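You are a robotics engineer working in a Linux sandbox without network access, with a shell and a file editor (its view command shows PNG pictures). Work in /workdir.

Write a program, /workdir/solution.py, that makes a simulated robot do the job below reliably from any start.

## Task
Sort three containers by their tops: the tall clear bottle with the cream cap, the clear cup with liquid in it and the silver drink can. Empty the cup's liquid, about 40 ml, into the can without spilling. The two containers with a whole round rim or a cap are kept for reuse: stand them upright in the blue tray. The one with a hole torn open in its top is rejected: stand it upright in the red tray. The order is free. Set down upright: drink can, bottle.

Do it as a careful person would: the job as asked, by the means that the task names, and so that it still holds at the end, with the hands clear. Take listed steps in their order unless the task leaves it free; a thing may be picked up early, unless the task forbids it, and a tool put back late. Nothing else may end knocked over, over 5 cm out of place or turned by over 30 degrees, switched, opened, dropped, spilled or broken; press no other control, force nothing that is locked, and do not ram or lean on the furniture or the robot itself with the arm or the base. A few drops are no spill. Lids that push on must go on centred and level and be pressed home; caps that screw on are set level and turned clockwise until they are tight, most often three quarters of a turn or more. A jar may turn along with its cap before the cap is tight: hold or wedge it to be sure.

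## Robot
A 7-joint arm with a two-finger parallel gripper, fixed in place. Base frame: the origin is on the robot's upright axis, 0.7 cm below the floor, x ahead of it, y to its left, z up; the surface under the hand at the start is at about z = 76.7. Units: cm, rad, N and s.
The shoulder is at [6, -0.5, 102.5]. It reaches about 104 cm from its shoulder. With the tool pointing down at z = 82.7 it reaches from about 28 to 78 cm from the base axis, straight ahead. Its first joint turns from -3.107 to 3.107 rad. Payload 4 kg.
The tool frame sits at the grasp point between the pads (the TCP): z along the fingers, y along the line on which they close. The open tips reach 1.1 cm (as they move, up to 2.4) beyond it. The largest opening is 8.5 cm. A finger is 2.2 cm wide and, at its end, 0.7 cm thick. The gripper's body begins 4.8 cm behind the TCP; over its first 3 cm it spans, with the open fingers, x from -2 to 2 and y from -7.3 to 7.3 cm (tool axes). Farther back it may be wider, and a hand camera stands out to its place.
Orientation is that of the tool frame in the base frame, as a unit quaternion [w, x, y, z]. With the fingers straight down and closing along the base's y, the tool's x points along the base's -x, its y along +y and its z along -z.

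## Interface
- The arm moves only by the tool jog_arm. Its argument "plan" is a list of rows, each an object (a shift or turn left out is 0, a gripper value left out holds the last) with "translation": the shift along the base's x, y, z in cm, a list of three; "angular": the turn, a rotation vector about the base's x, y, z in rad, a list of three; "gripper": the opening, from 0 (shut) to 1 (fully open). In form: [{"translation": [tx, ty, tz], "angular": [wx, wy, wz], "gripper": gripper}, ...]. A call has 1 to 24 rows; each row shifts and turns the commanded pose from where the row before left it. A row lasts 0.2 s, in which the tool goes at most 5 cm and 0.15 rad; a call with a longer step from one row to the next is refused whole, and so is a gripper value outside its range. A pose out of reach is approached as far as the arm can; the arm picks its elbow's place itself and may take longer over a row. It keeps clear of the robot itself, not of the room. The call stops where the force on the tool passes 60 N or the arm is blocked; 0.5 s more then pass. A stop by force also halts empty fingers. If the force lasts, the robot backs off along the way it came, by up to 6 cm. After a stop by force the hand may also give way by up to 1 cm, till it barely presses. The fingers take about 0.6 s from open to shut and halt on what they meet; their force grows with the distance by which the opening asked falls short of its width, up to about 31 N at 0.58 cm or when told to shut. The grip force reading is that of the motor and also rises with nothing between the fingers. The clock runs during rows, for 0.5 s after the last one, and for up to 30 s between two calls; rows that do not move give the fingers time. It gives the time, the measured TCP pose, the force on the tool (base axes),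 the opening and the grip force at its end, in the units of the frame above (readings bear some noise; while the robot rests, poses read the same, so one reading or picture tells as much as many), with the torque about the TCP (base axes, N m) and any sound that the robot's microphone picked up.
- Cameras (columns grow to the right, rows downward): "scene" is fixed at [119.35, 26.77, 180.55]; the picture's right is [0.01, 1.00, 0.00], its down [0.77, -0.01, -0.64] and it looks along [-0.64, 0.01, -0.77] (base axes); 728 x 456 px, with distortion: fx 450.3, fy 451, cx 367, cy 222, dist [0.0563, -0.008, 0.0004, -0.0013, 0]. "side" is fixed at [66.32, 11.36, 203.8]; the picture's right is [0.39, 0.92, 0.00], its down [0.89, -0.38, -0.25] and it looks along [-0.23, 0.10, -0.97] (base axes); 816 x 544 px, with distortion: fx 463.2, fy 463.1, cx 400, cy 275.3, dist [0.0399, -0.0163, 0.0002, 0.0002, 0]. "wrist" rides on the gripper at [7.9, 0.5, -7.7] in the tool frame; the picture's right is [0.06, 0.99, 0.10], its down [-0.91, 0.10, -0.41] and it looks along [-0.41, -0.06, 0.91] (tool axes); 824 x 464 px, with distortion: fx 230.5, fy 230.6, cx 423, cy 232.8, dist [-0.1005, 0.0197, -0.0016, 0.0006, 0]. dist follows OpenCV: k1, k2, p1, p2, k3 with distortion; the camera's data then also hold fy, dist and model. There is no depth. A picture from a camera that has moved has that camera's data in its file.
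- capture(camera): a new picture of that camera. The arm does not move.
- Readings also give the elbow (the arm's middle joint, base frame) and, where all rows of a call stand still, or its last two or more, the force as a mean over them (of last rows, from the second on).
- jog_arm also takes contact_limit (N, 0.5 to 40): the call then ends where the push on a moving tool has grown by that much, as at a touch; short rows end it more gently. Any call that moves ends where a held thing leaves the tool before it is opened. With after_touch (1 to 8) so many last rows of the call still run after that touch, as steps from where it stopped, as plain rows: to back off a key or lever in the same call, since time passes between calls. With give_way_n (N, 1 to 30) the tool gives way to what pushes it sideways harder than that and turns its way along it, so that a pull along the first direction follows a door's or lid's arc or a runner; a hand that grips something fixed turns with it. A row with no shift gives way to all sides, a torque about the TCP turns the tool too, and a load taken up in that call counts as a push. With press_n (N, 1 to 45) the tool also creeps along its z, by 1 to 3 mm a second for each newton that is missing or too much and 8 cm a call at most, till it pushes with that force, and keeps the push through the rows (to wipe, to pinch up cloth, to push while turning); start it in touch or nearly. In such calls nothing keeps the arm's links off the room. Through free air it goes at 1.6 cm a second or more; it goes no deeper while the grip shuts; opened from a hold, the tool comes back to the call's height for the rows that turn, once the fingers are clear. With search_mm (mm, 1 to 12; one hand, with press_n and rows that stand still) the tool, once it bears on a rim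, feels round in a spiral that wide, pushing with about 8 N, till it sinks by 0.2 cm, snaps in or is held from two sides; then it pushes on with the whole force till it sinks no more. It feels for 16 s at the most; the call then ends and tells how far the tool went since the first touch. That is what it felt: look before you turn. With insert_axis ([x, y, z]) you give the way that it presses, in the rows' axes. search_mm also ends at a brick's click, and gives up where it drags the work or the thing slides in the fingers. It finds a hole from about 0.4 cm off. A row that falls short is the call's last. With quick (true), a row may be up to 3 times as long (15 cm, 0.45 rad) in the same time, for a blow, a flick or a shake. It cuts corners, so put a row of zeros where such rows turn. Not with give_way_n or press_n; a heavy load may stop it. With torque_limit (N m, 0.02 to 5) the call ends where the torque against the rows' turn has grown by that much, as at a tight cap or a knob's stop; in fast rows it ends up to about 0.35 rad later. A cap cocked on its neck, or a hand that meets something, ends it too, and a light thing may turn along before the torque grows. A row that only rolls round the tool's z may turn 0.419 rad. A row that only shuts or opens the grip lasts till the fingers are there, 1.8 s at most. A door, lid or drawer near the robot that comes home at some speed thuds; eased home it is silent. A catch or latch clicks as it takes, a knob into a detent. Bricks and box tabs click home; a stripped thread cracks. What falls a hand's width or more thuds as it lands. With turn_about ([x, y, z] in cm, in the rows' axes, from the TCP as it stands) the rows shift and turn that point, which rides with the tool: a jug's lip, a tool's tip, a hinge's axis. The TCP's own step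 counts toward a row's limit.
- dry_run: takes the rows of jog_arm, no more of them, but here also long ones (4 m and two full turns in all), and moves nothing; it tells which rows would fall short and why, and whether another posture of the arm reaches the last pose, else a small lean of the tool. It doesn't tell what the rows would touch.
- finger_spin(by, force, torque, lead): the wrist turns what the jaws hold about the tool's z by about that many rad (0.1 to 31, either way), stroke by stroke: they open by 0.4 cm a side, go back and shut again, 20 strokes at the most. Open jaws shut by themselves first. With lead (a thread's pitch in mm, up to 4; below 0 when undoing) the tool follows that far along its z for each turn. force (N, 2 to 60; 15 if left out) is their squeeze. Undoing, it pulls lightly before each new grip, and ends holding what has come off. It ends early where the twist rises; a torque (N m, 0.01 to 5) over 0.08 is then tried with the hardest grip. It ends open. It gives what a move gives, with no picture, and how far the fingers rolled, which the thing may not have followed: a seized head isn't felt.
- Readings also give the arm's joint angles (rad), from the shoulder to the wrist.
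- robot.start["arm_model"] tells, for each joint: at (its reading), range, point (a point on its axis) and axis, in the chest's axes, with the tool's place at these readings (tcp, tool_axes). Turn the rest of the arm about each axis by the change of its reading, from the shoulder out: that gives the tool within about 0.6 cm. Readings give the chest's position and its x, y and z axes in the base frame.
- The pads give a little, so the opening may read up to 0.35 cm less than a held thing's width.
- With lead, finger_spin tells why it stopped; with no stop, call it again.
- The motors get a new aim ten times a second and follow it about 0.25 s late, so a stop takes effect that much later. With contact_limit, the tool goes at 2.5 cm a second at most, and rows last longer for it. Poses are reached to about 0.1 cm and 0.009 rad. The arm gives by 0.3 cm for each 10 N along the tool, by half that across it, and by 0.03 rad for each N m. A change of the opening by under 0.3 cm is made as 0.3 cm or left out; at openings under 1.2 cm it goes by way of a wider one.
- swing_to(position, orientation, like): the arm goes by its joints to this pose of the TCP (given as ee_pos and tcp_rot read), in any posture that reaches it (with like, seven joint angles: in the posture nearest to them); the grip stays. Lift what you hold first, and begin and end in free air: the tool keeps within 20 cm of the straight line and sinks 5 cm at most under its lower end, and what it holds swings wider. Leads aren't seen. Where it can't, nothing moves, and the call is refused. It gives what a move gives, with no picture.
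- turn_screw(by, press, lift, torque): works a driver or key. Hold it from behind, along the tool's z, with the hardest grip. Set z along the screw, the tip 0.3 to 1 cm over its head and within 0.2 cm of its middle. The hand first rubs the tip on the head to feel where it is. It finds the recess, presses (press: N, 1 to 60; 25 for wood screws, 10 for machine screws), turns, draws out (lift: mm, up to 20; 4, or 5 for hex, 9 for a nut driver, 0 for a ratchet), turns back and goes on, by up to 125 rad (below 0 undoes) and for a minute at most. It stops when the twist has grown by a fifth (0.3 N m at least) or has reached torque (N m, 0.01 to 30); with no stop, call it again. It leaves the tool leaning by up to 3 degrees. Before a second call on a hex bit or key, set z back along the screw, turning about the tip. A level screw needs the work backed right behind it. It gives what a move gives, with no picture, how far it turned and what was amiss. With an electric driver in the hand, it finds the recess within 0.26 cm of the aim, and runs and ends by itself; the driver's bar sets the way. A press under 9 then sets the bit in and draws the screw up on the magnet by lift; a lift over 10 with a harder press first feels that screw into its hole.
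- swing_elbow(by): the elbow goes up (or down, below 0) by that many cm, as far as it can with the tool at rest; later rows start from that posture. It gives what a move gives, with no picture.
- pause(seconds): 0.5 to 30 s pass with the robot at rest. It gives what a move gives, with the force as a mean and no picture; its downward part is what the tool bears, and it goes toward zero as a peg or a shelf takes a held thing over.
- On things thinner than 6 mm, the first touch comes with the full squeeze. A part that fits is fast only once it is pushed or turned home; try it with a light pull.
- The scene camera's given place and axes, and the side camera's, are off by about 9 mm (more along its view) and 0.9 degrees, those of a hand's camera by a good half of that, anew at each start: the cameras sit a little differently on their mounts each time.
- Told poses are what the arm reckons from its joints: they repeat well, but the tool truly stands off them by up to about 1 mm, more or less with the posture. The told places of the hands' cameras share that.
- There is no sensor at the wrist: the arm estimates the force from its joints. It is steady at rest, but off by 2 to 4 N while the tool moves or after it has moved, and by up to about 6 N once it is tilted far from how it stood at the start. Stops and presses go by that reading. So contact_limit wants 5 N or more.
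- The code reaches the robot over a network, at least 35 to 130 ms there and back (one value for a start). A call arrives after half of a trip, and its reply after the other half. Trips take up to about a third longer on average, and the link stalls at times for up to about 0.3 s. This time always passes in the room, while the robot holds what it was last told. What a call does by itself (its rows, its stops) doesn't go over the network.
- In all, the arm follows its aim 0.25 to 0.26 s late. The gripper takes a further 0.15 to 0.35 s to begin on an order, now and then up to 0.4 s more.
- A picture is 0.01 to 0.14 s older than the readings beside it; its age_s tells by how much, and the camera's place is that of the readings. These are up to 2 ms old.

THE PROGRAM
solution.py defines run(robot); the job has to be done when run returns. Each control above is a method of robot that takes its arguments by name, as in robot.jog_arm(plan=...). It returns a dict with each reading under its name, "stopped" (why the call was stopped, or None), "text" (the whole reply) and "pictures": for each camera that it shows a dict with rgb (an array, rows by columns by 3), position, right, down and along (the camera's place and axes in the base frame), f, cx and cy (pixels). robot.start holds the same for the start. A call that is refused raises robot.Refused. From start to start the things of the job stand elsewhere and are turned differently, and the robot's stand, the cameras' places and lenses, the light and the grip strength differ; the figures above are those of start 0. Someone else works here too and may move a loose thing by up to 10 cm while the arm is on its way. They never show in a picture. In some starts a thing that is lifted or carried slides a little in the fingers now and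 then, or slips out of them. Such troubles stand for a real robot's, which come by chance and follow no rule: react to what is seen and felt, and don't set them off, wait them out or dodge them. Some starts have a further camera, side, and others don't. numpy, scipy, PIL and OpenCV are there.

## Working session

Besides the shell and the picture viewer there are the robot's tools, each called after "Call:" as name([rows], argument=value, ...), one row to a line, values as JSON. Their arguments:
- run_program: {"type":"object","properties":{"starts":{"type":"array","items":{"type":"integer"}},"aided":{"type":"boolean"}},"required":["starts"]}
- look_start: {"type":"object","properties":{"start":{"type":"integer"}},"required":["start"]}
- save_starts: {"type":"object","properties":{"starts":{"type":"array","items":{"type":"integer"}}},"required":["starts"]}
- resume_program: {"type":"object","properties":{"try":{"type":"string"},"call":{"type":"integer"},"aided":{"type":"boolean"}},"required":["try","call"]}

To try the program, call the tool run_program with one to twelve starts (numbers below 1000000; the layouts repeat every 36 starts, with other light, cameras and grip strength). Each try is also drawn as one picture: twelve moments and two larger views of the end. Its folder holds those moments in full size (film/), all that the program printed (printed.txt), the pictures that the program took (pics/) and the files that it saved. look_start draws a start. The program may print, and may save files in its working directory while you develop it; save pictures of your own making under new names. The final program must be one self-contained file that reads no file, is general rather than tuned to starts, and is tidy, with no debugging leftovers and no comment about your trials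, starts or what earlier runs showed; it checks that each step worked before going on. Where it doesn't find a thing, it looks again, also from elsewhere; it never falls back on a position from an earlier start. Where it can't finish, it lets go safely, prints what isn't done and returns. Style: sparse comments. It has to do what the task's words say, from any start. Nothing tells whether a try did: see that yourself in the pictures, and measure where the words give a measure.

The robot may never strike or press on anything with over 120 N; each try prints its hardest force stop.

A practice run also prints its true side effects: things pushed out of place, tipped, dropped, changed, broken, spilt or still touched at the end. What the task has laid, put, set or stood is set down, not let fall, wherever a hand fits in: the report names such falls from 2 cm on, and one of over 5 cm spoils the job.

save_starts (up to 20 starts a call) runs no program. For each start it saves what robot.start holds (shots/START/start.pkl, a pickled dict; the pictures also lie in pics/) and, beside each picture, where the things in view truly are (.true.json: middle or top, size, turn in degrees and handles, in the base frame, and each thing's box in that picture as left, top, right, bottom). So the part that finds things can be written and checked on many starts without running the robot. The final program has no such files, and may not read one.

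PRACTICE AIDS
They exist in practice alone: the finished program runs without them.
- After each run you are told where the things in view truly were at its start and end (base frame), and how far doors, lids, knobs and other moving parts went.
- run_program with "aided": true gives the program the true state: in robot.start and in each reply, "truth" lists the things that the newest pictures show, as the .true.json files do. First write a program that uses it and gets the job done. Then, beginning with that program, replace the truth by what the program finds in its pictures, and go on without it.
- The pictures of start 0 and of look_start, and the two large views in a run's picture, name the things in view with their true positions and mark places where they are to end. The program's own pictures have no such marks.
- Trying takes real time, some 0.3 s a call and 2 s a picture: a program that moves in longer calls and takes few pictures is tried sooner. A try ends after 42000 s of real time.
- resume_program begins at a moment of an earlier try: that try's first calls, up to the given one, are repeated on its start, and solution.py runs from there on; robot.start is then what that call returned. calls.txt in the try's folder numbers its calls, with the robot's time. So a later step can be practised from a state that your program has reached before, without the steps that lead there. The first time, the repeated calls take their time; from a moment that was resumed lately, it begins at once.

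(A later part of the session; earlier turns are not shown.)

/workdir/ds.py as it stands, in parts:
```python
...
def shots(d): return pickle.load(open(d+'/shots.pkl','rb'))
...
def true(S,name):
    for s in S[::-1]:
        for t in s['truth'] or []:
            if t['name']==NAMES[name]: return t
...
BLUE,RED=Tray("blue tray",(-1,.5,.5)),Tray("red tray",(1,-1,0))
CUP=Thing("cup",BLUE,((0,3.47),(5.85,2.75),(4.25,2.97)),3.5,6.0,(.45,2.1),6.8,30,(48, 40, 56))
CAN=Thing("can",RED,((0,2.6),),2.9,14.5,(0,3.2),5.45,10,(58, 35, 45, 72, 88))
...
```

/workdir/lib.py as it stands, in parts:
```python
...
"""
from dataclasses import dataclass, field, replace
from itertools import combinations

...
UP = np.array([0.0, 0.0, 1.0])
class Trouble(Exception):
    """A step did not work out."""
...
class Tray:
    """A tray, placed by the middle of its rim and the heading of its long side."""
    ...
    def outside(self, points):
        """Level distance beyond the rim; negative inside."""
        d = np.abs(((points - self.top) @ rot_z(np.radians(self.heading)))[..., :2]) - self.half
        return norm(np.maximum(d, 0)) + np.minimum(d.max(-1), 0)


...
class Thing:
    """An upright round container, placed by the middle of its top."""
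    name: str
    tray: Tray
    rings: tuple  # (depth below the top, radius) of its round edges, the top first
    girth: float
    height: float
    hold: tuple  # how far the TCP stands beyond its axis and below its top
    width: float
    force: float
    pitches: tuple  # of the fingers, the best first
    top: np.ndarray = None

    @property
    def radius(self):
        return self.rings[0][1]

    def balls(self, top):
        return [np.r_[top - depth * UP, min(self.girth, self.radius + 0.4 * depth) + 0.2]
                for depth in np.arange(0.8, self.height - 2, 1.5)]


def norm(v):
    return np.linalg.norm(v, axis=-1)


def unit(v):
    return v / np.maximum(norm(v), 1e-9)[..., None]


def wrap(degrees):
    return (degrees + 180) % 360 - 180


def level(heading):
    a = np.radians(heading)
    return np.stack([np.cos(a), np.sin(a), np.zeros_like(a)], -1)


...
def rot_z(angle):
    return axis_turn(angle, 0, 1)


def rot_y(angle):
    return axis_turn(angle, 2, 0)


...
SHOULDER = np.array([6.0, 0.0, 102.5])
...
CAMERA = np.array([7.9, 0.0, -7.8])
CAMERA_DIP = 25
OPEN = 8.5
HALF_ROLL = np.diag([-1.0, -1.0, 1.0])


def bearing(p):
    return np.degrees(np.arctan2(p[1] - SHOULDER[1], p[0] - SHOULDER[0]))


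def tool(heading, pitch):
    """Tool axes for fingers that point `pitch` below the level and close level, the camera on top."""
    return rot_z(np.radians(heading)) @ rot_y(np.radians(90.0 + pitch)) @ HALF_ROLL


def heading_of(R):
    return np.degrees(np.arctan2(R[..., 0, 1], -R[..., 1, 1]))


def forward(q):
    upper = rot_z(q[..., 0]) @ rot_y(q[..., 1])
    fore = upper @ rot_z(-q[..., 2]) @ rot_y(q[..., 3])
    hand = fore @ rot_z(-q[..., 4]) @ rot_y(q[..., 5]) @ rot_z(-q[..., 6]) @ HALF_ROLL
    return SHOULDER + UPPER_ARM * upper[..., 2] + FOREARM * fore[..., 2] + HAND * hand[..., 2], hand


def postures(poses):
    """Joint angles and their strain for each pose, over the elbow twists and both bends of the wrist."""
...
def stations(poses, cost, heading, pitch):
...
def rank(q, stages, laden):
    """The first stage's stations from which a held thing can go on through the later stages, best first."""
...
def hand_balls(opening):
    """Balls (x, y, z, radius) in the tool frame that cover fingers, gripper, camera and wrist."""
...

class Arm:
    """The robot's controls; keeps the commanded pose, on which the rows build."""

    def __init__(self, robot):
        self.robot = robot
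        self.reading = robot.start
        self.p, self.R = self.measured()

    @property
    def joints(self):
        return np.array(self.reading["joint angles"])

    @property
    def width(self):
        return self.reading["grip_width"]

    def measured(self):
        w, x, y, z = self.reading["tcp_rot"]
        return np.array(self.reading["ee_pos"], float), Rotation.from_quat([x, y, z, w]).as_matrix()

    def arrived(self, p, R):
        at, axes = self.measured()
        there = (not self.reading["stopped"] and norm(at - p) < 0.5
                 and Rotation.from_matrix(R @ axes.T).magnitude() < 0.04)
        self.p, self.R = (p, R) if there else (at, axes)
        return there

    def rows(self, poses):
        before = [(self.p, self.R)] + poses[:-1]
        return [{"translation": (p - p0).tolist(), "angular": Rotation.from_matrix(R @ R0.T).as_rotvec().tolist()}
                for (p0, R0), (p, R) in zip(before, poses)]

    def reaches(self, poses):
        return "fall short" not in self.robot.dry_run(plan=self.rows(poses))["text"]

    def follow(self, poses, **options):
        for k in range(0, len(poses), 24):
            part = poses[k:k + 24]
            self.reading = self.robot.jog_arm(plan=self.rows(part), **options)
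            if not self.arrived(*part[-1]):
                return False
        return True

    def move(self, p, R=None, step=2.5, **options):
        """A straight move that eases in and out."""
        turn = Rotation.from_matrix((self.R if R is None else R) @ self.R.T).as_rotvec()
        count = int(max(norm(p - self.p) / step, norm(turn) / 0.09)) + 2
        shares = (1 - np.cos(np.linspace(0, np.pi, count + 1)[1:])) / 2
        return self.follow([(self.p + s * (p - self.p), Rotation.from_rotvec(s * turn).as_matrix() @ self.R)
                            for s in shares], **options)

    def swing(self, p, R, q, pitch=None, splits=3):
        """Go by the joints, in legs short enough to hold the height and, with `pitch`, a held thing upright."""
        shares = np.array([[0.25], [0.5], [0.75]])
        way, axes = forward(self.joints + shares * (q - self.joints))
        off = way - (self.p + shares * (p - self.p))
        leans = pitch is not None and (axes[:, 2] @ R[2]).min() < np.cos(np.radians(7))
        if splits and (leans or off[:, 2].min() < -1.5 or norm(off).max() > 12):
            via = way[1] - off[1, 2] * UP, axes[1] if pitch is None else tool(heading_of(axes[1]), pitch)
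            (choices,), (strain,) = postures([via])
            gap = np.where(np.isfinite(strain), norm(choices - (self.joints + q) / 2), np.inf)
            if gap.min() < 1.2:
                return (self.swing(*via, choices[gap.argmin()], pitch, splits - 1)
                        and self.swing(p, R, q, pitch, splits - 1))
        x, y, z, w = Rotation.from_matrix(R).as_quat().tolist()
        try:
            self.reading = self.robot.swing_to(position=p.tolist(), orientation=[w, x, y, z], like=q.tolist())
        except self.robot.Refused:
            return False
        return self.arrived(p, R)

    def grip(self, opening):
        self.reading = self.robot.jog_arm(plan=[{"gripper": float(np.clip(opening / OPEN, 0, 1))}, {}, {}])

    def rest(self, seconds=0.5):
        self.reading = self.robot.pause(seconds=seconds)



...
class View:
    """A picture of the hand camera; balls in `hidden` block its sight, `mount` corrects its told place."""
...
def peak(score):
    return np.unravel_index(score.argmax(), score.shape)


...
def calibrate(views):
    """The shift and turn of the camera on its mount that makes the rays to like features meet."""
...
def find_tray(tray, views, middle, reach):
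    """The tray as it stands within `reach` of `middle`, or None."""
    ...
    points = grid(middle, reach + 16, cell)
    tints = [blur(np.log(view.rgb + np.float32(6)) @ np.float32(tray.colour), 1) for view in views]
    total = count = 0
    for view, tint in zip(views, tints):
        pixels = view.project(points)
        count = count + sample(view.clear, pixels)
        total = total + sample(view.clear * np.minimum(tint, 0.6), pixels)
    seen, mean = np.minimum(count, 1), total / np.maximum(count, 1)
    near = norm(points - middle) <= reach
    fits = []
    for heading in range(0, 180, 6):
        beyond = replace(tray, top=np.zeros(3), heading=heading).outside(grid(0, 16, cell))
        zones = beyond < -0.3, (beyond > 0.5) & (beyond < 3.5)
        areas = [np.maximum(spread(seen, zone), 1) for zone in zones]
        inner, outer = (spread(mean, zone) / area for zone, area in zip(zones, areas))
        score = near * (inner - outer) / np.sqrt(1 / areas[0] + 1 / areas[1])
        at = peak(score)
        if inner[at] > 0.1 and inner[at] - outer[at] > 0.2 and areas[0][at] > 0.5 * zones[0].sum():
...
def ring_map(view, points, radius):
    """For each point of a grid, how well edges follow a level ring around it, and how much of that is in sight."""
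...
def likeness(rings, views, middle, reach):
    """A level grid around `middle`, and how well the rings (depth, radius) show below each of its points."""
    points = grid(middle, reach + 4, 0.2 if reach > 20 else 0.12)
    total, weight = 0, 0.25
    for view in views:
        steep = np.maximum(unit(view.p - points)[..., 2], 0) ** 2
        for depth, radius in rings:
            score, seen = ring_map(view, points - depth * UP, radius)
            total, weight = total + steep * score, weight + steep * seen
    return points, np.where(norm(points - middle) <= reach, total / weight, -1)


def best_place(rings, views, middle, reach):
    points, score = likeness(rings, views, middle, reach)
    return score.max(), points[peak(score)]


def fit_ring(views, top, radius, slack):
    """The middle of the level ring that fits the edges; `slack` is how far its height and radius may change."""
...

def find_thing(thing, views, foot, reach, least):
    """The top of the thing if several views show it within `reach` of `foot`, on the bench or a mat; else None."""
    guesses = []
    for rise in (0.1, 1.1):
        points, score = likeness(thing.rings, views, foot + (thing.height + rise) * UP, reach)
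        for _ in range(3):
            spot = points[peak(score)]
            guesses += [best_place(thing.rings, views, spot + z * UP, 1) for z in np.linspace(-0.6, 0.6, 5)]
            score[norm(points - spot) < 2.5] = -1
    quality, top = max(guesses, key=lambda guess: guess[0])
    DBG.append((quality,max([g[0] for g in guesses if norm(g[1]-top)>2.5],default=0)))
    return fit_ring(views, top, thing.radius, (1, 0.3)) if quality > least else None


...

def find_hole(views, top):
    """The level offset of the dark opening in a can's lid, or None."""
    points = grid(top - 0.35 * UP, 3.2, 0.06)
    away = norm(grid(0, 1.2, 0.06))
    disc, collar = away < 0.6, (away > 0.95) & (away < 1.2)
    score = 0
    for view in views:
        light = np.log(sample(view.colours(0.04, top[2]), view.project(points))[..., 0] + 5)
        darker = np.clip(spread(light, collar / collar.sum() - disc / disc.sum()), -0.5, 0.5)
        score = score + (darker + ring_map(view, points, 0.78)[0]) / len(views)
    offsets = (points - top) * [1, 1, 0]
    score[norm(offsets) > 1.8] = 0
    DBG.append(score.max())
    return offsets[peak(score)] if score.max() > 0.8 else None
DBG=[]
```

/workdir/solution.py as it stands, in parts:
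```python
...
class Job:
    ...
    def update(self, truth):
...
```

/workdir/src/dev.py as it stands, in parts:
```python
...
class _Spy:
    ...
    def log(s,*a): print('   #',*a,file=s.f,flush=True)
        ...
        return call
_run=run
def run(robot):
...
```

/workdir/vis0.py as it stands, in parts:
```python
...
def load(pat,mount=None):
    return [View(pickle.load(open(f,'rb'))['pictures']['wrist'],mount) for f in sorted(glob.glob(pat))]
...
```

```bash
cd /workdir && python3 - <<'E'
s=open('src/p2b_find.py').read()
a=s.index('def find_thing');b=s.index('def find_hole')
s=s[:a]+'''def sightings(thing, views, foot, reach, least):
    """Where several views show the thing's top within `reach` of `foot`, on the bench or a mat; best first."""
    guesses = []
    for rise in (0.1, 1.1):
        points, score = likeness(thing.rings, views, foot + (thing.height + rise) * UP, reach)
        for _ in range(3):
            spot = points[peak(score)]
            guesses += [best_place(thing.rings, views, spot + z * UP, 1) for z in np.linspace(-0.6, 0.6, 5)]
            score[norm(points - spot) < 2.5] = -1
    tops = []
    for quality, top in sorted(guesses, key=lambda guess: -guess[0]):
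        if quality > least and all(norm(top - other) > 5 for other in tops):
            tops.append(fit_ring(views, top, thing.radius, (1, 0.3)))
    return tops


def spot_thing(thing, view, middle, reach):
    """The thing's top if one view shows it within `reach` of `middle` and on that very level; else None."""
    quality, top = best_place(thing.rings, [view], middle, reach)
    return fit_ring([view], top, thing.radius, (0.001, 0.3)) if quality > 0.48 else None


def find_seat(thing, view, seat):
    """Where a held thing's top is now, in axes that stand at the TCP with the fingers closing along y; or None."""
    guesses = []
    for rise in np.linspace(-2, 1.6, 19):
        points, score = likeness(thing.rings[:2], [view], seat + rise * UP, 2)
        score -= 0.04 * norm(points - seat) + (np.abs(points[..., 1]) > 0.45)
        guesses.append((score.max(), points[peak(score)]))
    quality, top = max(guesses, key=lambda guess: guess[0])
    return fit_ring([view], top, thing.radius, (0.3, 0.001)) if quality > 0.25 else None


'''+s[b:]
s=s.replace("    DBG.append(score.max())\n","").replace("DBG=[]\n","")
s=s.replace('''    total, weight = 0, 0.25
    for view in views:
        steep = np.maximum(unit(view.p - points)[..., 2], 0) ** 2
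        for depth, radius in rings:
            score, seen = ring_map(view, points - depth * UP, radius)
            total, weight = total + steep * score, weight + steep * seen
''','''    total, weight = 0, 0.22 * len(rings)
    for view in views:
        away = norm(view.p - points)
        worth = (max(view.p[2] - middle[2], 0) / away) ** 2 * np.minimum(1, 35 / away)
        for depth, radius in rings:
            score, seen = ring_map(view, points - depth * UP, radius)
            total, weight = total + worth * score, weight + worth * seen
''')
s=s.replace('''    near = norm(points - middle) <= reach
''','''    away = norm(points - middle) / reach
    near = (away <= 1) * (1 - 0.1 * away)
''')
open('src/p2b_find.py','w').write(s)
s=open('src/p0_head.py').read()
s=s.replace("    hold: tuple  # how far the TCP stands beyond its axis and below its top\n","    seat: tuple  # its top when held: ahead of, beside and above the TCP\n")
s=s.replace("import combinations","import combinations, product")
open('src/p0_head.py','w').write(s)
s=open('src/p1_kin.py').read()
a=s.index('class Arm')
s=s[:a]+'''class Arm:
    """The robot's controls; keeps the commanded pose, on which the rows build."""

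    def __init__(self, robot):
        self.robot = robot
        self.reading = robot.start
        self.p, self.R = self.measured()
        self.opening = OPEN

    @property
    def joints(self):
        return np.array(self.reading["joint angles"])

    @property
    def squeeze(self):
        return self.reading["grip_force"]

    @property
    def slipped(self):
        return "left the tool" in (self.reading["stopped"] or "")

    def measured(self):
        w, x, y, z = self.reading["tcp_rot"]
        return np.array(self.reading["ee_pos"], float), Rotation.from_quat([x, y, z, w]).as_matrix()

    def arrived(self, p, R):
        at, axes = self.measured()
        there = (not self.reading["stopped"] and norm(at - p) < 0.5
                 and Rotation.from_matrix(R @ axes.T).magnitude() < 0.04)
        self.p, self.R = (p, R) if there else (at, axes)
        return there

    def rows(self, poses):
        before = [(self.p, self.R)] + poses[:-1]
        return [{"translation": (p - p0).tolist(), "angular": Rotation.from_matrix(R @ R0.T).as_rotvec().tolist()}
                for (p0, R0), (p, R) in zip(before, poses)]

    def reaches(self, poses):
        return not poses or "fall short" not in self.robot.dry_run(plan=self.rows(poses))["text"]

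    def follow(self, poses, **options):
        for k in range(0, len(poses), 24):
            part = poses[k:k + 24]
            self.reading = self.robot.jog_arm(plan=self.rows(part), **options)
            if not self.arrived(*part[-1]):
                return False
        return True

    def line(self, p, R, step, arc=0.0):
        """Poses that ease in and out on the way to a pose, straight or bent by `arc` rad round the shoulder."""
        shift = SHOULDER + rot_z(-arc) @ (p - SHOULDER) - self.p
        turn = Rotation.from_matrix(rot_z(-arc) @ R @ self.R.T).as_rotvec()
        count = int(max((norm(shift) + 80 * abs(arc)) / step, (norm(turn) + abs(arc)) / 0.09)) + 2
        shares = (1 - np.cos(np.linspace(0, np.pi, count + 1)[1:])) / 2
        return [(SHOULDER + rot_z(s * arc) @ (self.p + s * shift - SHOULDER),
                 rot_z(s * arc) @ Rotation.from_rotvec(s * turn).as_matrix() @ self.R) for s in shares]

    def move(self, p, R=None, step=1.5, **options):
        return self.follow(self.line(p, self.R if R is None else R, step), **options)

    def sweep(self, p, R):
        poses = self.line(p, R, 2.8, np.radians(wrap(bearing(p) - bearing(self.p))))
        return self.reaches(poses[::-(len(poses) // 24 + 1)][::-1]) and self.follow(poses)

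    def swing(self, p, R, q, pitch=None, splits=3):
        """Go by the joints, in legs short enough to hold the height and, with `pitch`, a held thing upright."""
        shares = np.array([[0.25], [0.5], [0.75]])
        way, axes = forward(self.joints + shares * (q - self.joints))
        off = way - (self.p + shares * (p - self.p))
        leans = pitch is not None and (axes[:, 2] @ R[2]).min() < np.cos(np.radians(7))
        if splits and (leans or off[:, 2].min() < -1.5 or norm(off).max() > 12):
            via = way[1] - off[1, 2] * UP, axes[1] if pitch is None else tool(heading_of(axes[1]), pitch)
            (choices,), (strain,) = postures([via])
            gap = np.where(np.isfinite(strain), norm(choices - (self.joints + q) / 2), np.inf)
            if gap.min() < 1.2:
                return (self.swing(*via, choices[gap.argmin()], pitch, splits - 1)
                        and self.swing(p, R, q, pitch, splits - 1))
        x, y, z, w = Rotation.from_matrix(R).as_quat().tolist()
        try:
            self.reading = self.robot.swing_to(position=p.tolist(), orientation=[w, x, y, z], like=q.tolist())
        except self.robot.Refused:
            return self.sweep(p, R)
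        return self.arrived(p, R)

    def grip(self, opening):
        self.opening = float(np.clip(opening, 0, OPEN))
        self.reading = self.robot.jog_arm(plan=[{"gripper": self.opening / OPEN}, {}, {}])

    def clasp(self, width, force):
        """Close on a thing of about that width until it is held with about that force."""
        opening = width - force / PAD_STIFFNESS
        for _ in range(5):
            self.grip(width + 0.5)
            self.grip(opening)
            if self.squeeze > min(0.6 * force, 12):
                return self.reading["grip_width"] < width + 0.5
            opening -= min(0.15, (force - self.squeeze) / PAD_STIFFNESS)
        return False

    def rest(self, seconds=0.5):
        self.reading = self.robot.pause(seconds=seconds)

'''
s=s.replace("OPEN = 8.5\n","OPEN = 8.5\nPAD_STIFFNESS = 55.0\n").replace("CAMERA_DIP = 25\n","")
open('src/p1_kin.py','w').write(s)
E
cat > src/p3_job.py <<'E'


# ---------------------------------------------------------------- the job

# Camera places (bearing, distance from the shoulder, height over the bench) with the hand's turn and pitch.
SURVEY = [(-90, 42, 50, 40, 70), (-70, 44, 36, 70, 30), (-50, 45, 50, -50, 90), (-15, 42, 34, 55, 62),
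          (5, 52, 40, 0, 100), (25, 42, 52, -50, 60), (45, 45, 36, -75, 25), (65, 44, 48, 30, 80),
          (50, 68, 50, -25, 42), (22, 68, 48, 20, 42), (-6, 68, 50, -15, 42), (-34, 68, 48, 20, 42),
          (-62, 68, 50, -20, 42), (-90, 68, 48, 20, 42)]
LOOK_TILT, FULL_TILT = 38, 102


class Job:
    def __init__(self, robot):
        self.robot, self.arm = robot, Arm(robot)
        self.trays = blue, red = Tray("blue tray", (-1, 0.5, 0.5)), Tray("red tray", (1, -1, 0))
        self.cup = Thing("cup", blue, rings=((0, 3.47), (5.9, 2.75), (4.3, 2.97)), girth=3.5, height=6.05,
                         seat=(-0.45, 0, 2.15), width=6.85, force=35, pitches=(48, 40, 56))
        self.can = Thing("can", red, rings=((0, 2.6),), girth=2.9, height=14.6,
                         seat=(0, 0, 3.25), width=5.47, force=10, pitches=(58, 35, 45, 72, 88))
        self.bottle = Thing("bottle", blue, rings=((0, 1.61),), girth=3.4, height=18.05,
                            seat=(0, 0, 1.4), width=3.2, force=35, pitches=(45, 15, 25, 35, 55, 70))
        self.things = self.cup, self.can, self.bottle
        self.mount = np.zeros(6)
        self.bench = 76.0
        self.surveys = 0
        self.hole = None
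        self.emptied = False
        self.held = self.pitch = self.seat = None

    # ------------------------------------------------------------ planning

    def others(self, *but):
        return [item for item in self.things + self.trays
                if item.top is not None and item is not self.held and item not in but]

    def crowding(self, poses, opening, *but):
        """A cost for how near the hand comes to anything; infinite where it might touch."""
        balls = hand_balls(opening)
        points = np.array([p + balls[:, :3] @ R.T for p, R in poses])
        gaps = [points[..., 2] - self.bench + 1,
                norm(points[..., :2] - SHOULDER[:2]) - 6 + np.maximum(0, points[..., 2] - SHOULDER[2] - 10)]
        for item in self.others(*but):
            aside = (np.abs(item.outside(points) + 0.25) - 0.3 if item in self.trays
                     else norm(points[..., :2] - item.top[:2]) - item.girth)
            gaps.append(np.hypot(np.maximum(aside, 0), np.maximum(points[..., 2] - item.top[2], 0)))
        gap = (np.min(gaps, 0) - balls[:, 3]).min()
        return np.inf if gap < 0.25 else 2 * max(0, 1 / gap - 0.5)

    def carry_height(self, thing):
        tallest = max([self.bench + 14] + [item.top[2] for item in self.others(thing)])
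        return tallest + 2.5 + thing.height - thing.seat[2]

    def drops(self, thing, top, back=0):
        """Stations that come from `back` behind and then straight down to hold the thing with its top at `top`."""
        seat, pitches = (self.seat, [self.pitch]) if self.held else (thing.seat, thing.pitches)
        found = []
        for pitch, turn in product(pitches, range(-130, 131, 10)):
            heading = bearing(top) + turn
            low = top - rot_z(np.radians(heading)) @ seat
            high = np.r_[low[:2], self.carry_height(thing)]
            way = [high - s * back * level(heading) for s in (1, 0.5)] + list(np.linspace(high, low, 9))
            poses = [(p, tool(heading, pitch)) for p in way]
            cost = self.crowding(poses, OPEN, thing) + (turn / 110) ** 4 + abs(pitch - thing.pitches[0]) / 30
            found += stations(poses, cost, heading, pitch)
        return found

    def places(self, thing):
        tray, found = thing.tray, []
        shared = sum(other.tray is tray for other in self.things) > 1
        for shift in (-4.6, 4.6) if shared else (0,):
            top = tray.top + shift * level(tray.heading) + (thing.height - tray.depth) * UP
            if all(norm((other.top - top)[:2]) > other.girth + thing.girth + 0.4
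                   for other in self.others(thing, *self.trays)):
                found += self.drops(thing, top, back=18)
        return found

    def pour_pose(self, heading, pitch, seat, tilt, gap=0.8):
        """The hand's pose with the cup's lip over the hole and its wall `gap` from the can."""
        can, cup, ahead = self.can, self.cup, level(heading)
        aim = 0.8 * self.hole - 0.35 * ahead
        inset = aim @ ahead + np.sqrt(can.girth ** 2 - norm(np.cross(aim, ahead)) ** 2)
        wall = np.radians(max(0, 84 - tilt))
        rise = min(inset * np.tan(wall) + gap / np.cos(wall), (cup.height + 1) * np.sin(wall) + gap)
        lip = rot_z(np.radians(heading)) @ rot_y(np.radians(tilt)) @ np.add(seat, [cup.radius, 0, 0])
        return can.top + aim + rise * UP - lip, tool(heading, pitch + tilt)

    def pours(self):
        cup, found = self.cup, []
        for pitch, turn in product([self.pitch] if self.held else cup.pitches, range(-150, 151, 10)):
            heading = bearing(self.can.top) + turn
            behind = np.r_[(self.can.top - 13 * level(heading))[:2], self.carry_height(cup)]
            poses = [(behind, tool(heading, pitch))]
            poses += [self.pour_pose(heading, pitch, cup.seat, tilt) for tilt in np.linspace(10, FULL_TILT, 7)]
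            far_hole = 1 + unit(self.hole) @ level(heading)
            found += stations(poses, self.crowding(poses, cup.width, cup) + 0.7 * far_hole, heading, pitch)
        return found

    def outlooks(self, item):
        """Stations with two places from which the camera sees the item."""
        far = norm((item.top - SHOULDER)[:2]) > 62
        pitch = self.pitch or (40 if far else 70)
        size = 12 if item in self.trays else 4
        back = size + 14 if self.held else 8 if far else 2
        found = []
        for turn in range(-120, 121, 20):
            heading, poses = bearing(item.top) + turn, []
            for side in (-1, 1):
                R = tool(heading - 12 * side, pitch)
                p = item.top - back * level(heading) + 6 * side * level(heading + 90) + (18 + size) * UP - R @ CAMERA
                p[2] = self.carry_height(self.held) if self.held else max(p[2], self.bench + 24)
                poses.append((p, R))
            found += stations(poses, self.crowding(poses, OPEN), heading, pitch)
        return found

    # ------------------------------------------------------------ moving

    def check_hold(self):
        """Tighten a grip that has gone slack; trouble if the fingers are empty."""
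        thing, arm = self.held, self.arm
        if thing and arm.squeeze < 0.25 * thing.force:
            arm.grip(arm.opening - 0.31)
            if arm.squeeze < 2.5:
                self.held = self.pitch = None
                thing.top = np.r_[arm.p[:2], thing.top[2]]
                raise Trouble(f"the {thing.name} slipped out of the fingers")

    def go(self, move, *args, **options):
        """Make a move, and take it up again where it ended only because the load shifted."""
        for _ in range(3):
            there = move(*args, **options)
            slipped = self.arm.slipped
            self.check_hold()
            if there:
                return
            if not slipped:
                break
        raise Trouble("the arm was stopped on its way")

    def enter(self, choices, *later):
        """Go to the best station among `choices`, with an eye to the stations that follow."""
        arm, laden = self.arm, self.held is not None
        for _ in range(10):
            ranked = rank(arm.joints, [choices, *later], laden) or rank(arm.joints, [choices], laden)
            if not ranked:
                break
            station = ranked[0]
            there = arm.swing(*station.poses[0], station.joints[0], self.pitch)
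            blocked = arm.reading["stopped"] and not arm.slipped
            self.check_hold()
            if there and arm.reaches(station.poses[1:]):
                return station
            if blocked:
                break
            choices = [choice for choice in choices if choice is not station]
        raise Trouble("the arm found no way there")

    def rise(self):
        arm = self.arm
        if self.held:
            self.go(arm.move, np.r_[arm.p[:2], self.carry_height(self.held)], tool(heading_of(arm.R), self.pitch))
        else:
            arm.move(np.r_[arm.p[:2], max(arm.p[2] + 3, self.bench + 27)])

    # ------------------------------------------------------------ looking

    def look(self):
        self.arm.rest()
        picture = self.robot.capture(camera="wrist")["pictures"]["wrist"]
        p, R = self.arm.measured()
        hidden = [np.r_[p + R @ ball[:3], ball[3] + 0.25]
                  for ball in hand_balls(self.arm.reading["grip_width"]) if ball[2] > -8]
        if self.held:
            turn = R @ tool(0, self.pitch).T
            hidden += [np.r_[p + turn @ ball[:3], ball[3]] for ball in self.held.balls(self.seat)]
        return View(picture, hidden, self.mount)

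    def see_tray(self, tray, views, middle, reach):
        standing = [ball for thing in self.others(*self.trays) for ball in thing.balls(thing.top)]
        found = find_tray(tray, [replace(view, hidden=view.hidden + standing) for view in views], middle, reach)
        if found:
            tray.top, tray.heading, tray.half = found.top, found.heading, found.half
        return found is not None

    def see_seat(self, view):
        """Measure how the held thing sits in the fingers; gives the view in the axes of the upright hand."""
        p, R = self.arm.measured()
        turn = tool(0, self.pitch) @ R.T
        upright = {key: turn @ view.picture[key] for key in ("right", "down", "along")}
        view = View({**view.picture, **upright, "position": turn @ (view.picture["position"] - p)}, [], self.mount)
        seat = find_seat(self.held, view, self.seat)
        if seat is None:
            raise Trouble(f"the {self.held.name} sits askew in the fingers")
        self.seat = seat
        return view

    def inspect(self, item):
        """Find a thing or tray anew around its last place; its place is None afterwards if it is not there."""
        station = self.enter(self.outlooks(item))
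        views = [self.look()]
        self.go(self.arm.move, *station.poses[1])
        views.append(self.look())
        if item in self.trays:
            if not self.see_tray(item, views, item.top, 14):
                item.top = None
            return views
        before, item.top = item.top, None
        for top in sightings(item, views, np.r_[before[:2], self.bench], 14, 0.54):
            if abs(top[2] - before[2]) < 0.6:
                top = fit_ring(views, np.r_[top[:2], before[2]], item.radius, (0.001, 0.3))
            if item is self.can:
                self.hole = find_hole(views, top)
            if item is not self.can or self.hole is not None or self.emptied:
                item.top = top
                break
        return views

    def look_for(self, item):
        self.inspect(item)
        if item.top is None:
            raise Trouble(f"the {item.name} is no longer where it stood")

    def recalibrate(self, views):
        """Correct the camera's mount, then find the trays and with them the bench's height."""
        self.mount = calibrate(views)
        views = [replace(view, mount=self.mount) for view in views]
        for tray in self.trays:
            if not self.see_tray(tray, views, np.array([30, 0, self.bench + tray.height]), 80):
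                tray.top = None
        self.bench = np.mean([tray.top[2] - tray.height for tray in self.others(*self.things)] or self.bench)
        return views

    def survey(self):
        """Look over the whole bench, each time from other places, and find trays and containers."""
        twist = (0, 14, -14)[self.surveys]
        self.surveys += 1
        views = [self.look()]
        for way, out, height, turn, pitch in SURVEY:
            heading = way + twist + turn
            R = tool(heading, pitch)
            p = np.r_[(SHOULDER + out * level(way + twist))[:2], self.bench + height] - R @ CAMERA
            with suppress(Trouble):
                self.enter(stations([(p, R)], 0, heading, pitch))
                views.append(self.look())
        for thing in self.things:
            thing.top = None
        views = self.recalibrate(views)
        close = []
        for thing in reversed(self.things):
            for top in sightings(thing, views, np.array([38, -5, self.bench]), 85, 0.38)[:3]:
                thing.top = top
                if self.outlooks(thing):
                    close += self.inspect(thing)
                else:
                    thing.top = None
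                if thing.top is not None:
                    break
        views = self.recalibrate(views + close)
        for thing in self.others(*self.trays):
            thing.top = fit_ring(views, thing.top, thing.radius, (1, 0.3))

    # ------------------------------------------------------------ handling

    def approach(self, thing):
        """Bring the open fingers round the thing, looking at it on the way down; None if it is not there."""
        arm = self.arm
        later = [self.pours()] if thing is self.cup and not self.emptied else []
        station = self.enter(self.drops(thing, thing.top), *later, self.places(thing))
        offset = station.poses[-1][0] - thing.top
        for rise, step in ((thing.seat[2] + 3.5, 1.5), (0, 0.6)):
            top = spot_thing(thing, self.look(), thing.top, 1.2)
            if top is None or not arm.move(top + offset + rise * UP, step=step, contact_limit=10):
                arm.move(station.poses[0][0])
                return None
            thing.top = top
        return station

    def pick(self, thing):
        for _ in range(3):
            station = self.approach(thing)
            if station and self.arm.clasp(thing.width, thing.force):
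                self.held, self.pitch, self.seat = thing, station.pitch, np.array(thing.seat)
                self.go(self.arm.move, self.arm.p + 2 * UP, step=0.5)
                self.rise()
                return
            self.arm.grip(OPEN)
            self.rise()
            self.look_for(thing)
        raise Trouble(f"the {thing.name} could not be gripped")

    def tip(self, heading, tilt, rate, gap=0.8):
        """Tilt the cup about its lip to `tilt`, by `rate` degrees a row."""
        arm = self.arm
        now = np.degrees(np.arctan2(-arm.R[2, 2], arm.R[:, 2] @ level(heading))) - self.pitch
        off = arm.p - self.pour_pose(heading, self.pitch, self.seat, now, gap)[0]
        poses = []
        for s in np.linspace(0, 1, int(max(abs(tilt - now) / rate, norm(off) / 0.4)) + 2)[1:]:
            p, R = self.pour_pose(heading, self.pitch, self.seat, now + s * (tilt - now), gap)
            poses.append((p + (1 - s) ** 2 * off, R))
        return arm.follow(poses)

    def line_up(self):
        """Bring the cup over the can, tilted just short of pouring; None if the can is not there."""
        station = self.enter(self.pours(), self.places(self.cup))
        for close in (False, True):
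            view = self.look()
            self.see_seat(view)
            top = spot_thing(self.can, view, self.can.top, 1.5)
            if top is None:
                self.go(self.arm.move, *station.poses[0])
                return None
            self.can.top = top
            if not close:
                self.go(self.arm.move, *self.pour_pose(station.heading, self.pitch, self.seat, LOOK_TILT, 1.8), step=0.7)
        return station

    def pour(self):
        cup = self.cup
        for _ in range(3):
            station = self.line_up()
            if station is None:
                self.look_for(self.can)
                continue
            self.go(self.tip, station.heading, 45, 1.5)
            self.go(self.tip, station.heading, 90, 1.95)
            self.go(self.tip, station.heading, FULL_TILT, 2.5)
            self.arm.rest(2)
            self.go(self.tip, station.heading, LOOK_TILT, 4, gap=1.8)
            self.go(self.arm.move, *station.poses[0])
            view = self.see_seat(self.look())
            if best_place(cup.rings[2:], [view], self.seat, 0.4)[0] < 0.58:
                self.emptied, cup.rings = True, cup.rings[:2]
                return
        raise Trouble("the cup could not be emptied into the can")

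    def touch_down(self, low):
        """Lower the held thing towards the hand's place `low` until it bears on something; gives how far above."""
        arm = self.arm
        self.go(arm.move, low + 5 * UP, contact_limit=12)
        if arm.follow([(low + z * UP, arm.R) for z in np.r_[4.55:1.2:8j, 1:-1.6:16j]], contact_limit=6):
            raise Trouble(f"the {self.held.name} met nothing to stand on")
        return arm.p[2] - low[2]

    def release(self):
        thing, arm = self.held, self.arm
        arm.grip(thing.width + 0.5)
        arm.grip(OPEN)
        self.held = self.pitch = None
        self.rise()

    def stand(self, thing, top):
        """Let go of the thing and see whether it stands at `top`."""
        thing.top = top
        self.release()
        top = spot_thing(thing, self.look(), top, 2)
        if top is None:
            self.look_for(thing)
        else:
            thing.top = top

    def place(self, thing):
        tray, early = thing.tray, None
        for _ in range(5):
            before = tray.top + tray.half[0] * level(tray.heading), tray.top - tray.half[0] * level(tray.heading)
            station = self.enter(self.places(thing))
            view = self.look()
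            if not self.see_tray(tray, [view], tray.top, 12):
                self.look_for(tray)
            ends = tray.top + tray.half[0] * level(tray.heading + np.array([0, 180]))
            if max(norm(ends - end).min() for end in before) > 0.9:
                continue
            low = station.poses[-1][0]
            self.go(self.arm.move, *station.poses[2])
            above = self.touch_down(low)
            if above < 1.2 or (early is not None and above > early - 0.5):
                middle = low + rot_z(np.radians(station.heading)) @ self.seat
                return self.stand(thing, np.r_[middle[:2], tray.top[2] - tray.depth + thing.height])
            early = above
            self.rise()
        raise Trouble(f"the {thing.name} could not be stood in the {tray.name}")

    def let_go(self):
        """After trouble: stand a held thing where it came from, or else where the hand is, and clear the hand."""
        thing, arm = self.held, self.arm
        with suppress(Trouble):
            if thing:
                self.rise()
                station = self.enter(self.drops(thing, thing.top))
                self.touch_down(station.poses[-1][0])
                self.release()
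        if self.held:
            arm.move(np.r_[arm.p[:2], self.bench + thing.height - self.seat[2] - 1], step=0.4, contact_limit=7)
            self.release()
        arm.grip(OPEN)
        self.rise()

    # ------------------------------------------------------------ the whole

    def is_sorted(self, thing):
        return (thing.top is not None and thing.tray.top is not None and (self.emptied or thing is not self.cup)
                and thing.tray.outside(thing.top) < 1 - thing.girth)

    def sort(self, thing):
        pouring = thing is self.cup and not self.emptied
        for item in [thing, thing.tray] + [self.can] * pouring:
            if item.top is None:
                raise Trouble(f"the {item.name} was not found standing on the bench")
        self.pick(thing)
        if pouring:
            self.pour()
        self.place(thing)

    def check(self, thing):
        views = self.inspect(thing)
        self.see_tray(thing.tray, views, thing.tray.top, 12)

    def attempt(self, step, *args):
        try:
            step(*args)
        except (Trouble, self.robot.Refused) as trouble:
            print(f"Trouble: {trouble}.")
            self.let_go()

    def run(self):
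        for _ in range(2):
            for thing, _ in product(self.things, range(3)):
                if len(self.others()) < 5 and self.surveys < 3:
                    self.attempt(self.survey)
                if not self.is_sorted(thing):
                    self.attempt(self.sort, thing)
            for thing in filter(self.is_sorted, reversed(self.things)):
                self.attempt(self.check, thing)
            if all(map(self.is_sorted, self.things)):
                break
        self.rise()
        if not self.emptied:
            print("Not done: the cup has not been emptied into the can.")
        for thing in self.things:
            if not self.is_sorted(thing):
                print(f"Not done: the {thing.name} does not stand in the {thing.tray.name}.")


def run(robot):
    Job(robot).run()
E
sed -i 's/^from dataclasses/from contextlib import suppress\nfrom dataclasses/' src/p0_head.py
python3 - <<'E'
s=open('/workdir/src/dev.py').read()
s=s[:s.index('_run=run')]+'''
import sys as _sys, traceback as _tb
def _f(x):
    if isinstance(x,np.ndarray): return np.round(x,2).tolist() if x.size<8 else '..'
    if isinstance(x,(Thing,Tray)): return x.name+str(_f(x.top))+(' h%.0f'%x.heading if isinstance(x,Tray) else '')
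    if isinstance(x,Station): return 'station turn %d pitch %d cost %.2f q%s'%(wrap(x.heading-bearing(x.poses[-1][0])),x.pitch,x.cost,_f(x.joints[0]))
    if isinstance(x,(list,tuple)): return [_f(y) for y in x if not isinstance(y,(View,Job))][:4]
    if isinstance(x,(float,np.floating)): return round(float(x),2)
    return x if not isinstance(x,View) else ''
def _trace(owner,name,args=True,when=None):
    fn=owner[name] if isinstance(owner,dict) else getattr(owner,name)
    def w(*a,**k):
        r=fn(*a,**k)
        if when is None or when(_sys._getframe(1).f_code.co_name): SPY.log(name,_f([x for x in a if isinstance(x,(Thing,Tray))]) if args else '','->',_f(r))
        return r
    owner.__setitem__(name,w) if isinstance(owner,dict) else setattr(owner,name,w)
for _n in('sightings','spot_thing','find_seat','find_hole','find_tray'): _trace(globals(),_n)
_trace(globals(),'best_place',when=lambda c:c in('spot_thing','pour'))
for _n in('enter','touch_down','inspect'): _trace(Job,_n)
_look=Job.look
def _lk(s):
    f=_sys._getframe(1);o=f.f_locals.get('thing') or f.f_locals.get('item')
    SPY.tag=f.f_code.co_name+(' '+o.name if o else '');v=_look(s);SPY.shots[-1].update(hidden=v.hidden,mount=v.mount);return v
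Job.look=_lk
_lg=Job.let_go
def _lg2(s): SPY.log('TROUBLE',_tb.format_exc()[-700:]);_lg(s)
Job.let_go=_lg2
_sv=Job.survey
def _sv2(s): _sv(s);SPY.log('SURVEY',_f(s.things),_f(s.trays),_f(s.bench),_f(s.mount[:3]),_f(np.degrees(s.mount[3:])))
Job.survey=_sv2
'''+s[s.index('_run=run'):]
open('/workdir/src/dev.py','w').write(s)
E
cat > mk.sh <<'E'
cat src/p0_head.py src/p1_kin.py src/p2_vis.py src/p2b_find.py src/p3_job.py > lib.py
if [ "$1" = final ]; then cp lib.py solution.py; else cat lib.py src/dev.py > solution.py; fi
E
sh mk.sh
cat > plantest.py <<'E'
import json,pickle,time
from ds import *
class Fake:
    def __init__(s,st): s.start=st
for tw in(0,14,-14):
  o=[]
  for way,out,height,turn,pitch in SURVEY:
    R=tool(way+tw+turn,pitch);p=np.r_[(SHOULDER+out*level(way+tw))[:2],76+height]-R@CAMERA
    b=hand_balls(OPEN);o.append((round(float(min([s.cost for s in stations([(p,R)],0,0,0)],default=99)),1),int(((p+b[:,:3]@R.T)[:,2]-b[:,3]).min())))
  print(o)
for i in range(36):
    st=pickle.load(open(f'shots/{i}/start.pkl','rb'));J=Job(Fake(st))
    S=[dict(truth=json.load(open(f'shots/{i}/pics/000_{c}.true.json'))['things']) for c in st['pictures']]
    for o in J.things+J.trays: o.top=top(S,o)
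    for o in J.trays: o.heading=true(S,o.name)['yaw']+90;J.bench=o.top[2]-4
    J.hole=1.27*level(true(S,'can')['yaw']-90)
    q=np.array([0,0,0,1.7,0,1,0.]);out=[];t=time.time()
    def d(s): return f"({wrap(s.heading-bearing(s.poses[-1][0])):.0f},{s.pitch},{s.cost:.1f}{'' if s.joints[0][5]>0 else '-'})"
    for th in J.things:
        S=[J.drops(th,th.top)]+([J.pours()] if th is J.cup else [])+[J.places(th)]
        out.append(th.name+('' if J.outlooks(th) else ' NOLOOK'));laden=False
        while S:
            r=rank(q,S,laden)
            if not r: out.append('NONE %s'%[len(x) for x in S]);break
            s=r[0];out.append(d(s));q=s.joints[0];laden=True;S=[[x for x in y if x.pitch==s.pitch] for y in S[1:]]
        else:
            J.held,J.pitch=th,s.pitch
            if not rank(q,[J.outlooks(th.tray)],True): out.append('NOTRAYLOOK')
            J.held=J.pitch=None
            th.top=s.poses[-1][0]+rot_z(np.radians(s.heading))@th.seat
            if not J.outlooks(th): out.append('NOCHECK')
    print(i,*out,round(time.time()-t,1))
E
sed -i 's/(.45,2.1)/(-.45,0,2.1)/' ds.py; python3 plantest.py
```

```text
[(0.0, 114), (0.0, 99), (0.8, 116), (0.0, 97), (0.6, 108), (0.0, 115), (0.0, 100), (0.0, 113), (0.0, 113), (0.0, 111), (0.0, 113), (0.0, 111), (0.0, 113), (0.0, 111)]
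[(0.0, 114), (0.0, 99), (0.8, 116), (0.0, 97), (0.6, 108), (0.0, 115), (0.0, 100), (0.0, 113), (0.0, 113), (0.0, 111), (0.0, 113), (0.0, 111), (0.0, 113), (0.0, 111)]
[(0.0, 114), (0.0, 99), (0.8, 116), (0.0, 97), (0.6, 108), (0.0, 115), (0.0, 100), (0.0, 113), (0.0, 113), (0.0, 111), (0.0, 113), (0.0, 111), (0.0, 113), (0.0, 111)]
0 cup (79,48,0.5) (96,48,0.9) (60,48,0.8) can (80,58,0.6) (30,58,0.4) bottle (10,45,0.4) (20,45,0.3) 1.0
1 cup (89,48,0.7) (75,48,0.7) (60,48,0.8) can (80,58,0.5) (50,58,0.2) bottle (40,45,0.3) (50,45,0.5) 1.0
2 cup (-89,48,0.6) (-93,48,1.4) (-69,48,1.0) can (-70,58,0.3) (-50,58,0.2) bottle (-30,45,0.1) (-60,45,0.9) 1.0
3 cup (69,48,0.3-) (-83,48,1.1) (-60,48,0.9) can (-60,58,0.2) (-40,58,0.2) NOTRAYLOOK bottle (-30,45,0.1) (-50,45,0.4) 1.0
4 cup (-79,48,0.5) (-85,48,0.6) (-50,48,0.8) can (-80,58,0.4) (-50,58,0.2) bottle (-20,45,0.2) (-40,45,0.3) 1.0
5 cup (-79,56,0.7) (-92,56,1.8) (-60,56,0.9) can (-80,58,0.4) (-40,58,0.2) bottle (-20,45,0.2) (-20,45,0.3) 1.0
6 cup (79,48,0.5) (84,48,0.5) (50,48,0.7) can (50,58,0.2) (20,58,0.6) bottle (20,45,0.1) (20,45,0.2) 1.0
7 cup (79,48,0.5) (84,48,2.1) (60,48,0.8) can (100,58,1.4) (40,58,0.4) bottle (30,45,0.1) (20,45,0.3) 1.0
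8 cup (89,48,0.7) (83,48,1.4) (-40,48,1.6-) can (-70,58,0.6-) (-40,58,0.3-) bottle (-20,45,0.3-) (-60,45,0.9-) 1.0
9 cup (79,48,0.5) (83,48,1.4) (-40,48,0.7-) can (-70,58,0.4-) (-40,58,0.2-) NOTRAYLOOK bottle (-20,45,0.2-) (-50,45,0.5-) 1.0
10 cup (109,48,1.4) (85,48,0.6) (69,48,0.8) can (70,58,0.3) (50,58,0.2) bottle (30,45,0.1) (60,45,0.7) 1.0
11 cup (-89,48,0.6) (-94,48,1.3) (-60,48,0.8) can (-80,58,0.4) (-40,58,0.2) bottle (0,45,0.3) (-10,45,0.3) 1.0
12 cup (-99,56,1.1) (-95,56,0.7) (-50,56,1.6) can (-70,58,0.5) (-40,58,0.2) bottle (30,45,0.1) (60,45,0.9) 1.1
13 cup (99,48,1.4) (95,48,0.7) (89,48,2.3) can (70,58,0.3) (50,58,0.2) bottle (20,45,0.2) (60,45,1.0) 1.1
14 cup (89,48,0.7) (84,48,0.5) (50,48,0.7) can (50,58,0.2) (20,58,0.5) bottle (20,45,0.2) (40,45,0.3) 1.0
15 cup (-69,56,0.6) (-85,56,1.0) (-59,56,1.0) can (-90,58,0.7) (-40,58,0.2) bottle (-20,45,0.2) (-20,45,0.3) 1.0
16 cup (89,48,0.7) (93,48,1.4) (59,48,0.9) can (70,58,0.4) (50,58,0.2) bottle (40,45,0.1) (50,45,0.7) 1.0
17 cup (-79,48,0.5) (-95,48,1.3) (-69,48,0.9) can (-90,58,1.1) (-50,58,0.3) bottle (-20,45,0.2) (-20,45,0.4) 1.0
18 cup (-89,48,0.7) (-96,48,1.0) (-60,48,0.7) can (-90,58,1.0) (-40,58,0.2) bottle (-30,45,0.2) (-50,45,0.4) 1.0
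19 cup (-99,56,1.1) (-94,56,0.6) (-60,56,1.1) can (-70,58,0.3) (-40,58,0.2) bottle (20,45,0.2) (50,45,0.5) 1.0
20 cup (89,56,0.9) (93,56,1.6) (49,56,2.6) can (90,58,0.8) (50,58,0.2) bottle (20,45,0.2) (60,45,1.1) 1.0
21 cup (-89,48,0.7) (-84,48,0.5) (30,48,0.6-) can (60,58,0.3-) (40,58,0.2-) bottle (30,45,0.1-) (50,45,0.4-) 1.1
22 cup (-99,56,1.2) (-94,56,0.5) (-99,56,2.2) can (-60,58,0.3) (-30,58,0.3) bottle (20,45,0.1) (70,45,1.4) 1.0
23 cup (79,48,0.4) (82,48,1.4) (69,48,0.7) can (70,58,0.3) (50,58,0.3) bottle (30,35,0.7) (50,35,0.8) 1.1
24 cup (109,48,1.4) (93,48,1.0) (79,48,1.3) can (70,58,0.3) (50,58,0.2) bottle (10,45,0.3) (50,45,0.5) 1.0
25 cup (-119,56,2.0) (-94,56,0.7) (-69,56,0.9) can (-70,58,0.2) (-50,58,0.2) bottle (-30,35,0.7) (-50,35,0.7) 1.0
26 cup (-79,48,0.4) (-72,48,1.7) (-40,48,0.5) can (-80,58,0.5) (-40,58,0.3) bottle (10,45,0.3) (20,45,0.4) 1.0
27 cup (89,48,0.7) (94,48,0.8) (70,48,1.5) can (50,58,0.2) (30,58,0.4) bottle (10,45,0.3) (20,45,0.3) 1.0
28 cup (79,48,0.5) (81,48,1.7) (60,48,0.8) can (50,58,0.2) (20,58,0.9) bottle (20,35,0.5) (20,35,0.7) 1.0
29 cup (-79,48,0.4) (-87,48,0.7) (-50,48,0.6) can (-90,58,0.8) (-50,58,0.2) bottle (10,45,0.4) (20,45,0.6) 1.0
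30 cup (89,48,0.7) (82,48,1.9) (60,48,0.7) can (80,45,0.9) (30,45,0.8) bottle (20,35,0.5) (20,35,0.7) 1.0
31 cup (79,48,0.4) (85,48,0.5) (69,48,0.7) can (70,58,0.3) (50,58,0.2) bottle (20,45,0.3) (40,45,0.3) 1.1
32 cup (-79,48,0.5) (-82,48,1.7) (-40,48,0.7) can (-50,58,0.2) (-40,58,0.2) bottle (-20,35,0.4) (-50,35,0.7) 1.1
33 cup (99,48,1.1) (84,48,0.7) (69,48,0.9) can (70,58,0.3) (40,58,0.3) bottle (30,45,0.1) (60,45,0.7) 1.0
34 cup (-99,48,1.0) (-73,48,1.3) (-60,48,0.6) can (-80,58,0.8) (-20,58,0.5) bottle (-20,45,0.1) (-20,45,0.2) 1.0
35 cup (89,48,0.6-) (-87,48,1.4) (-60,48,0.8) can (-100,58,1.4) (-40,58,0.3) bottle (-30,45,0.1) (-50,45,0.3) 0.9
```

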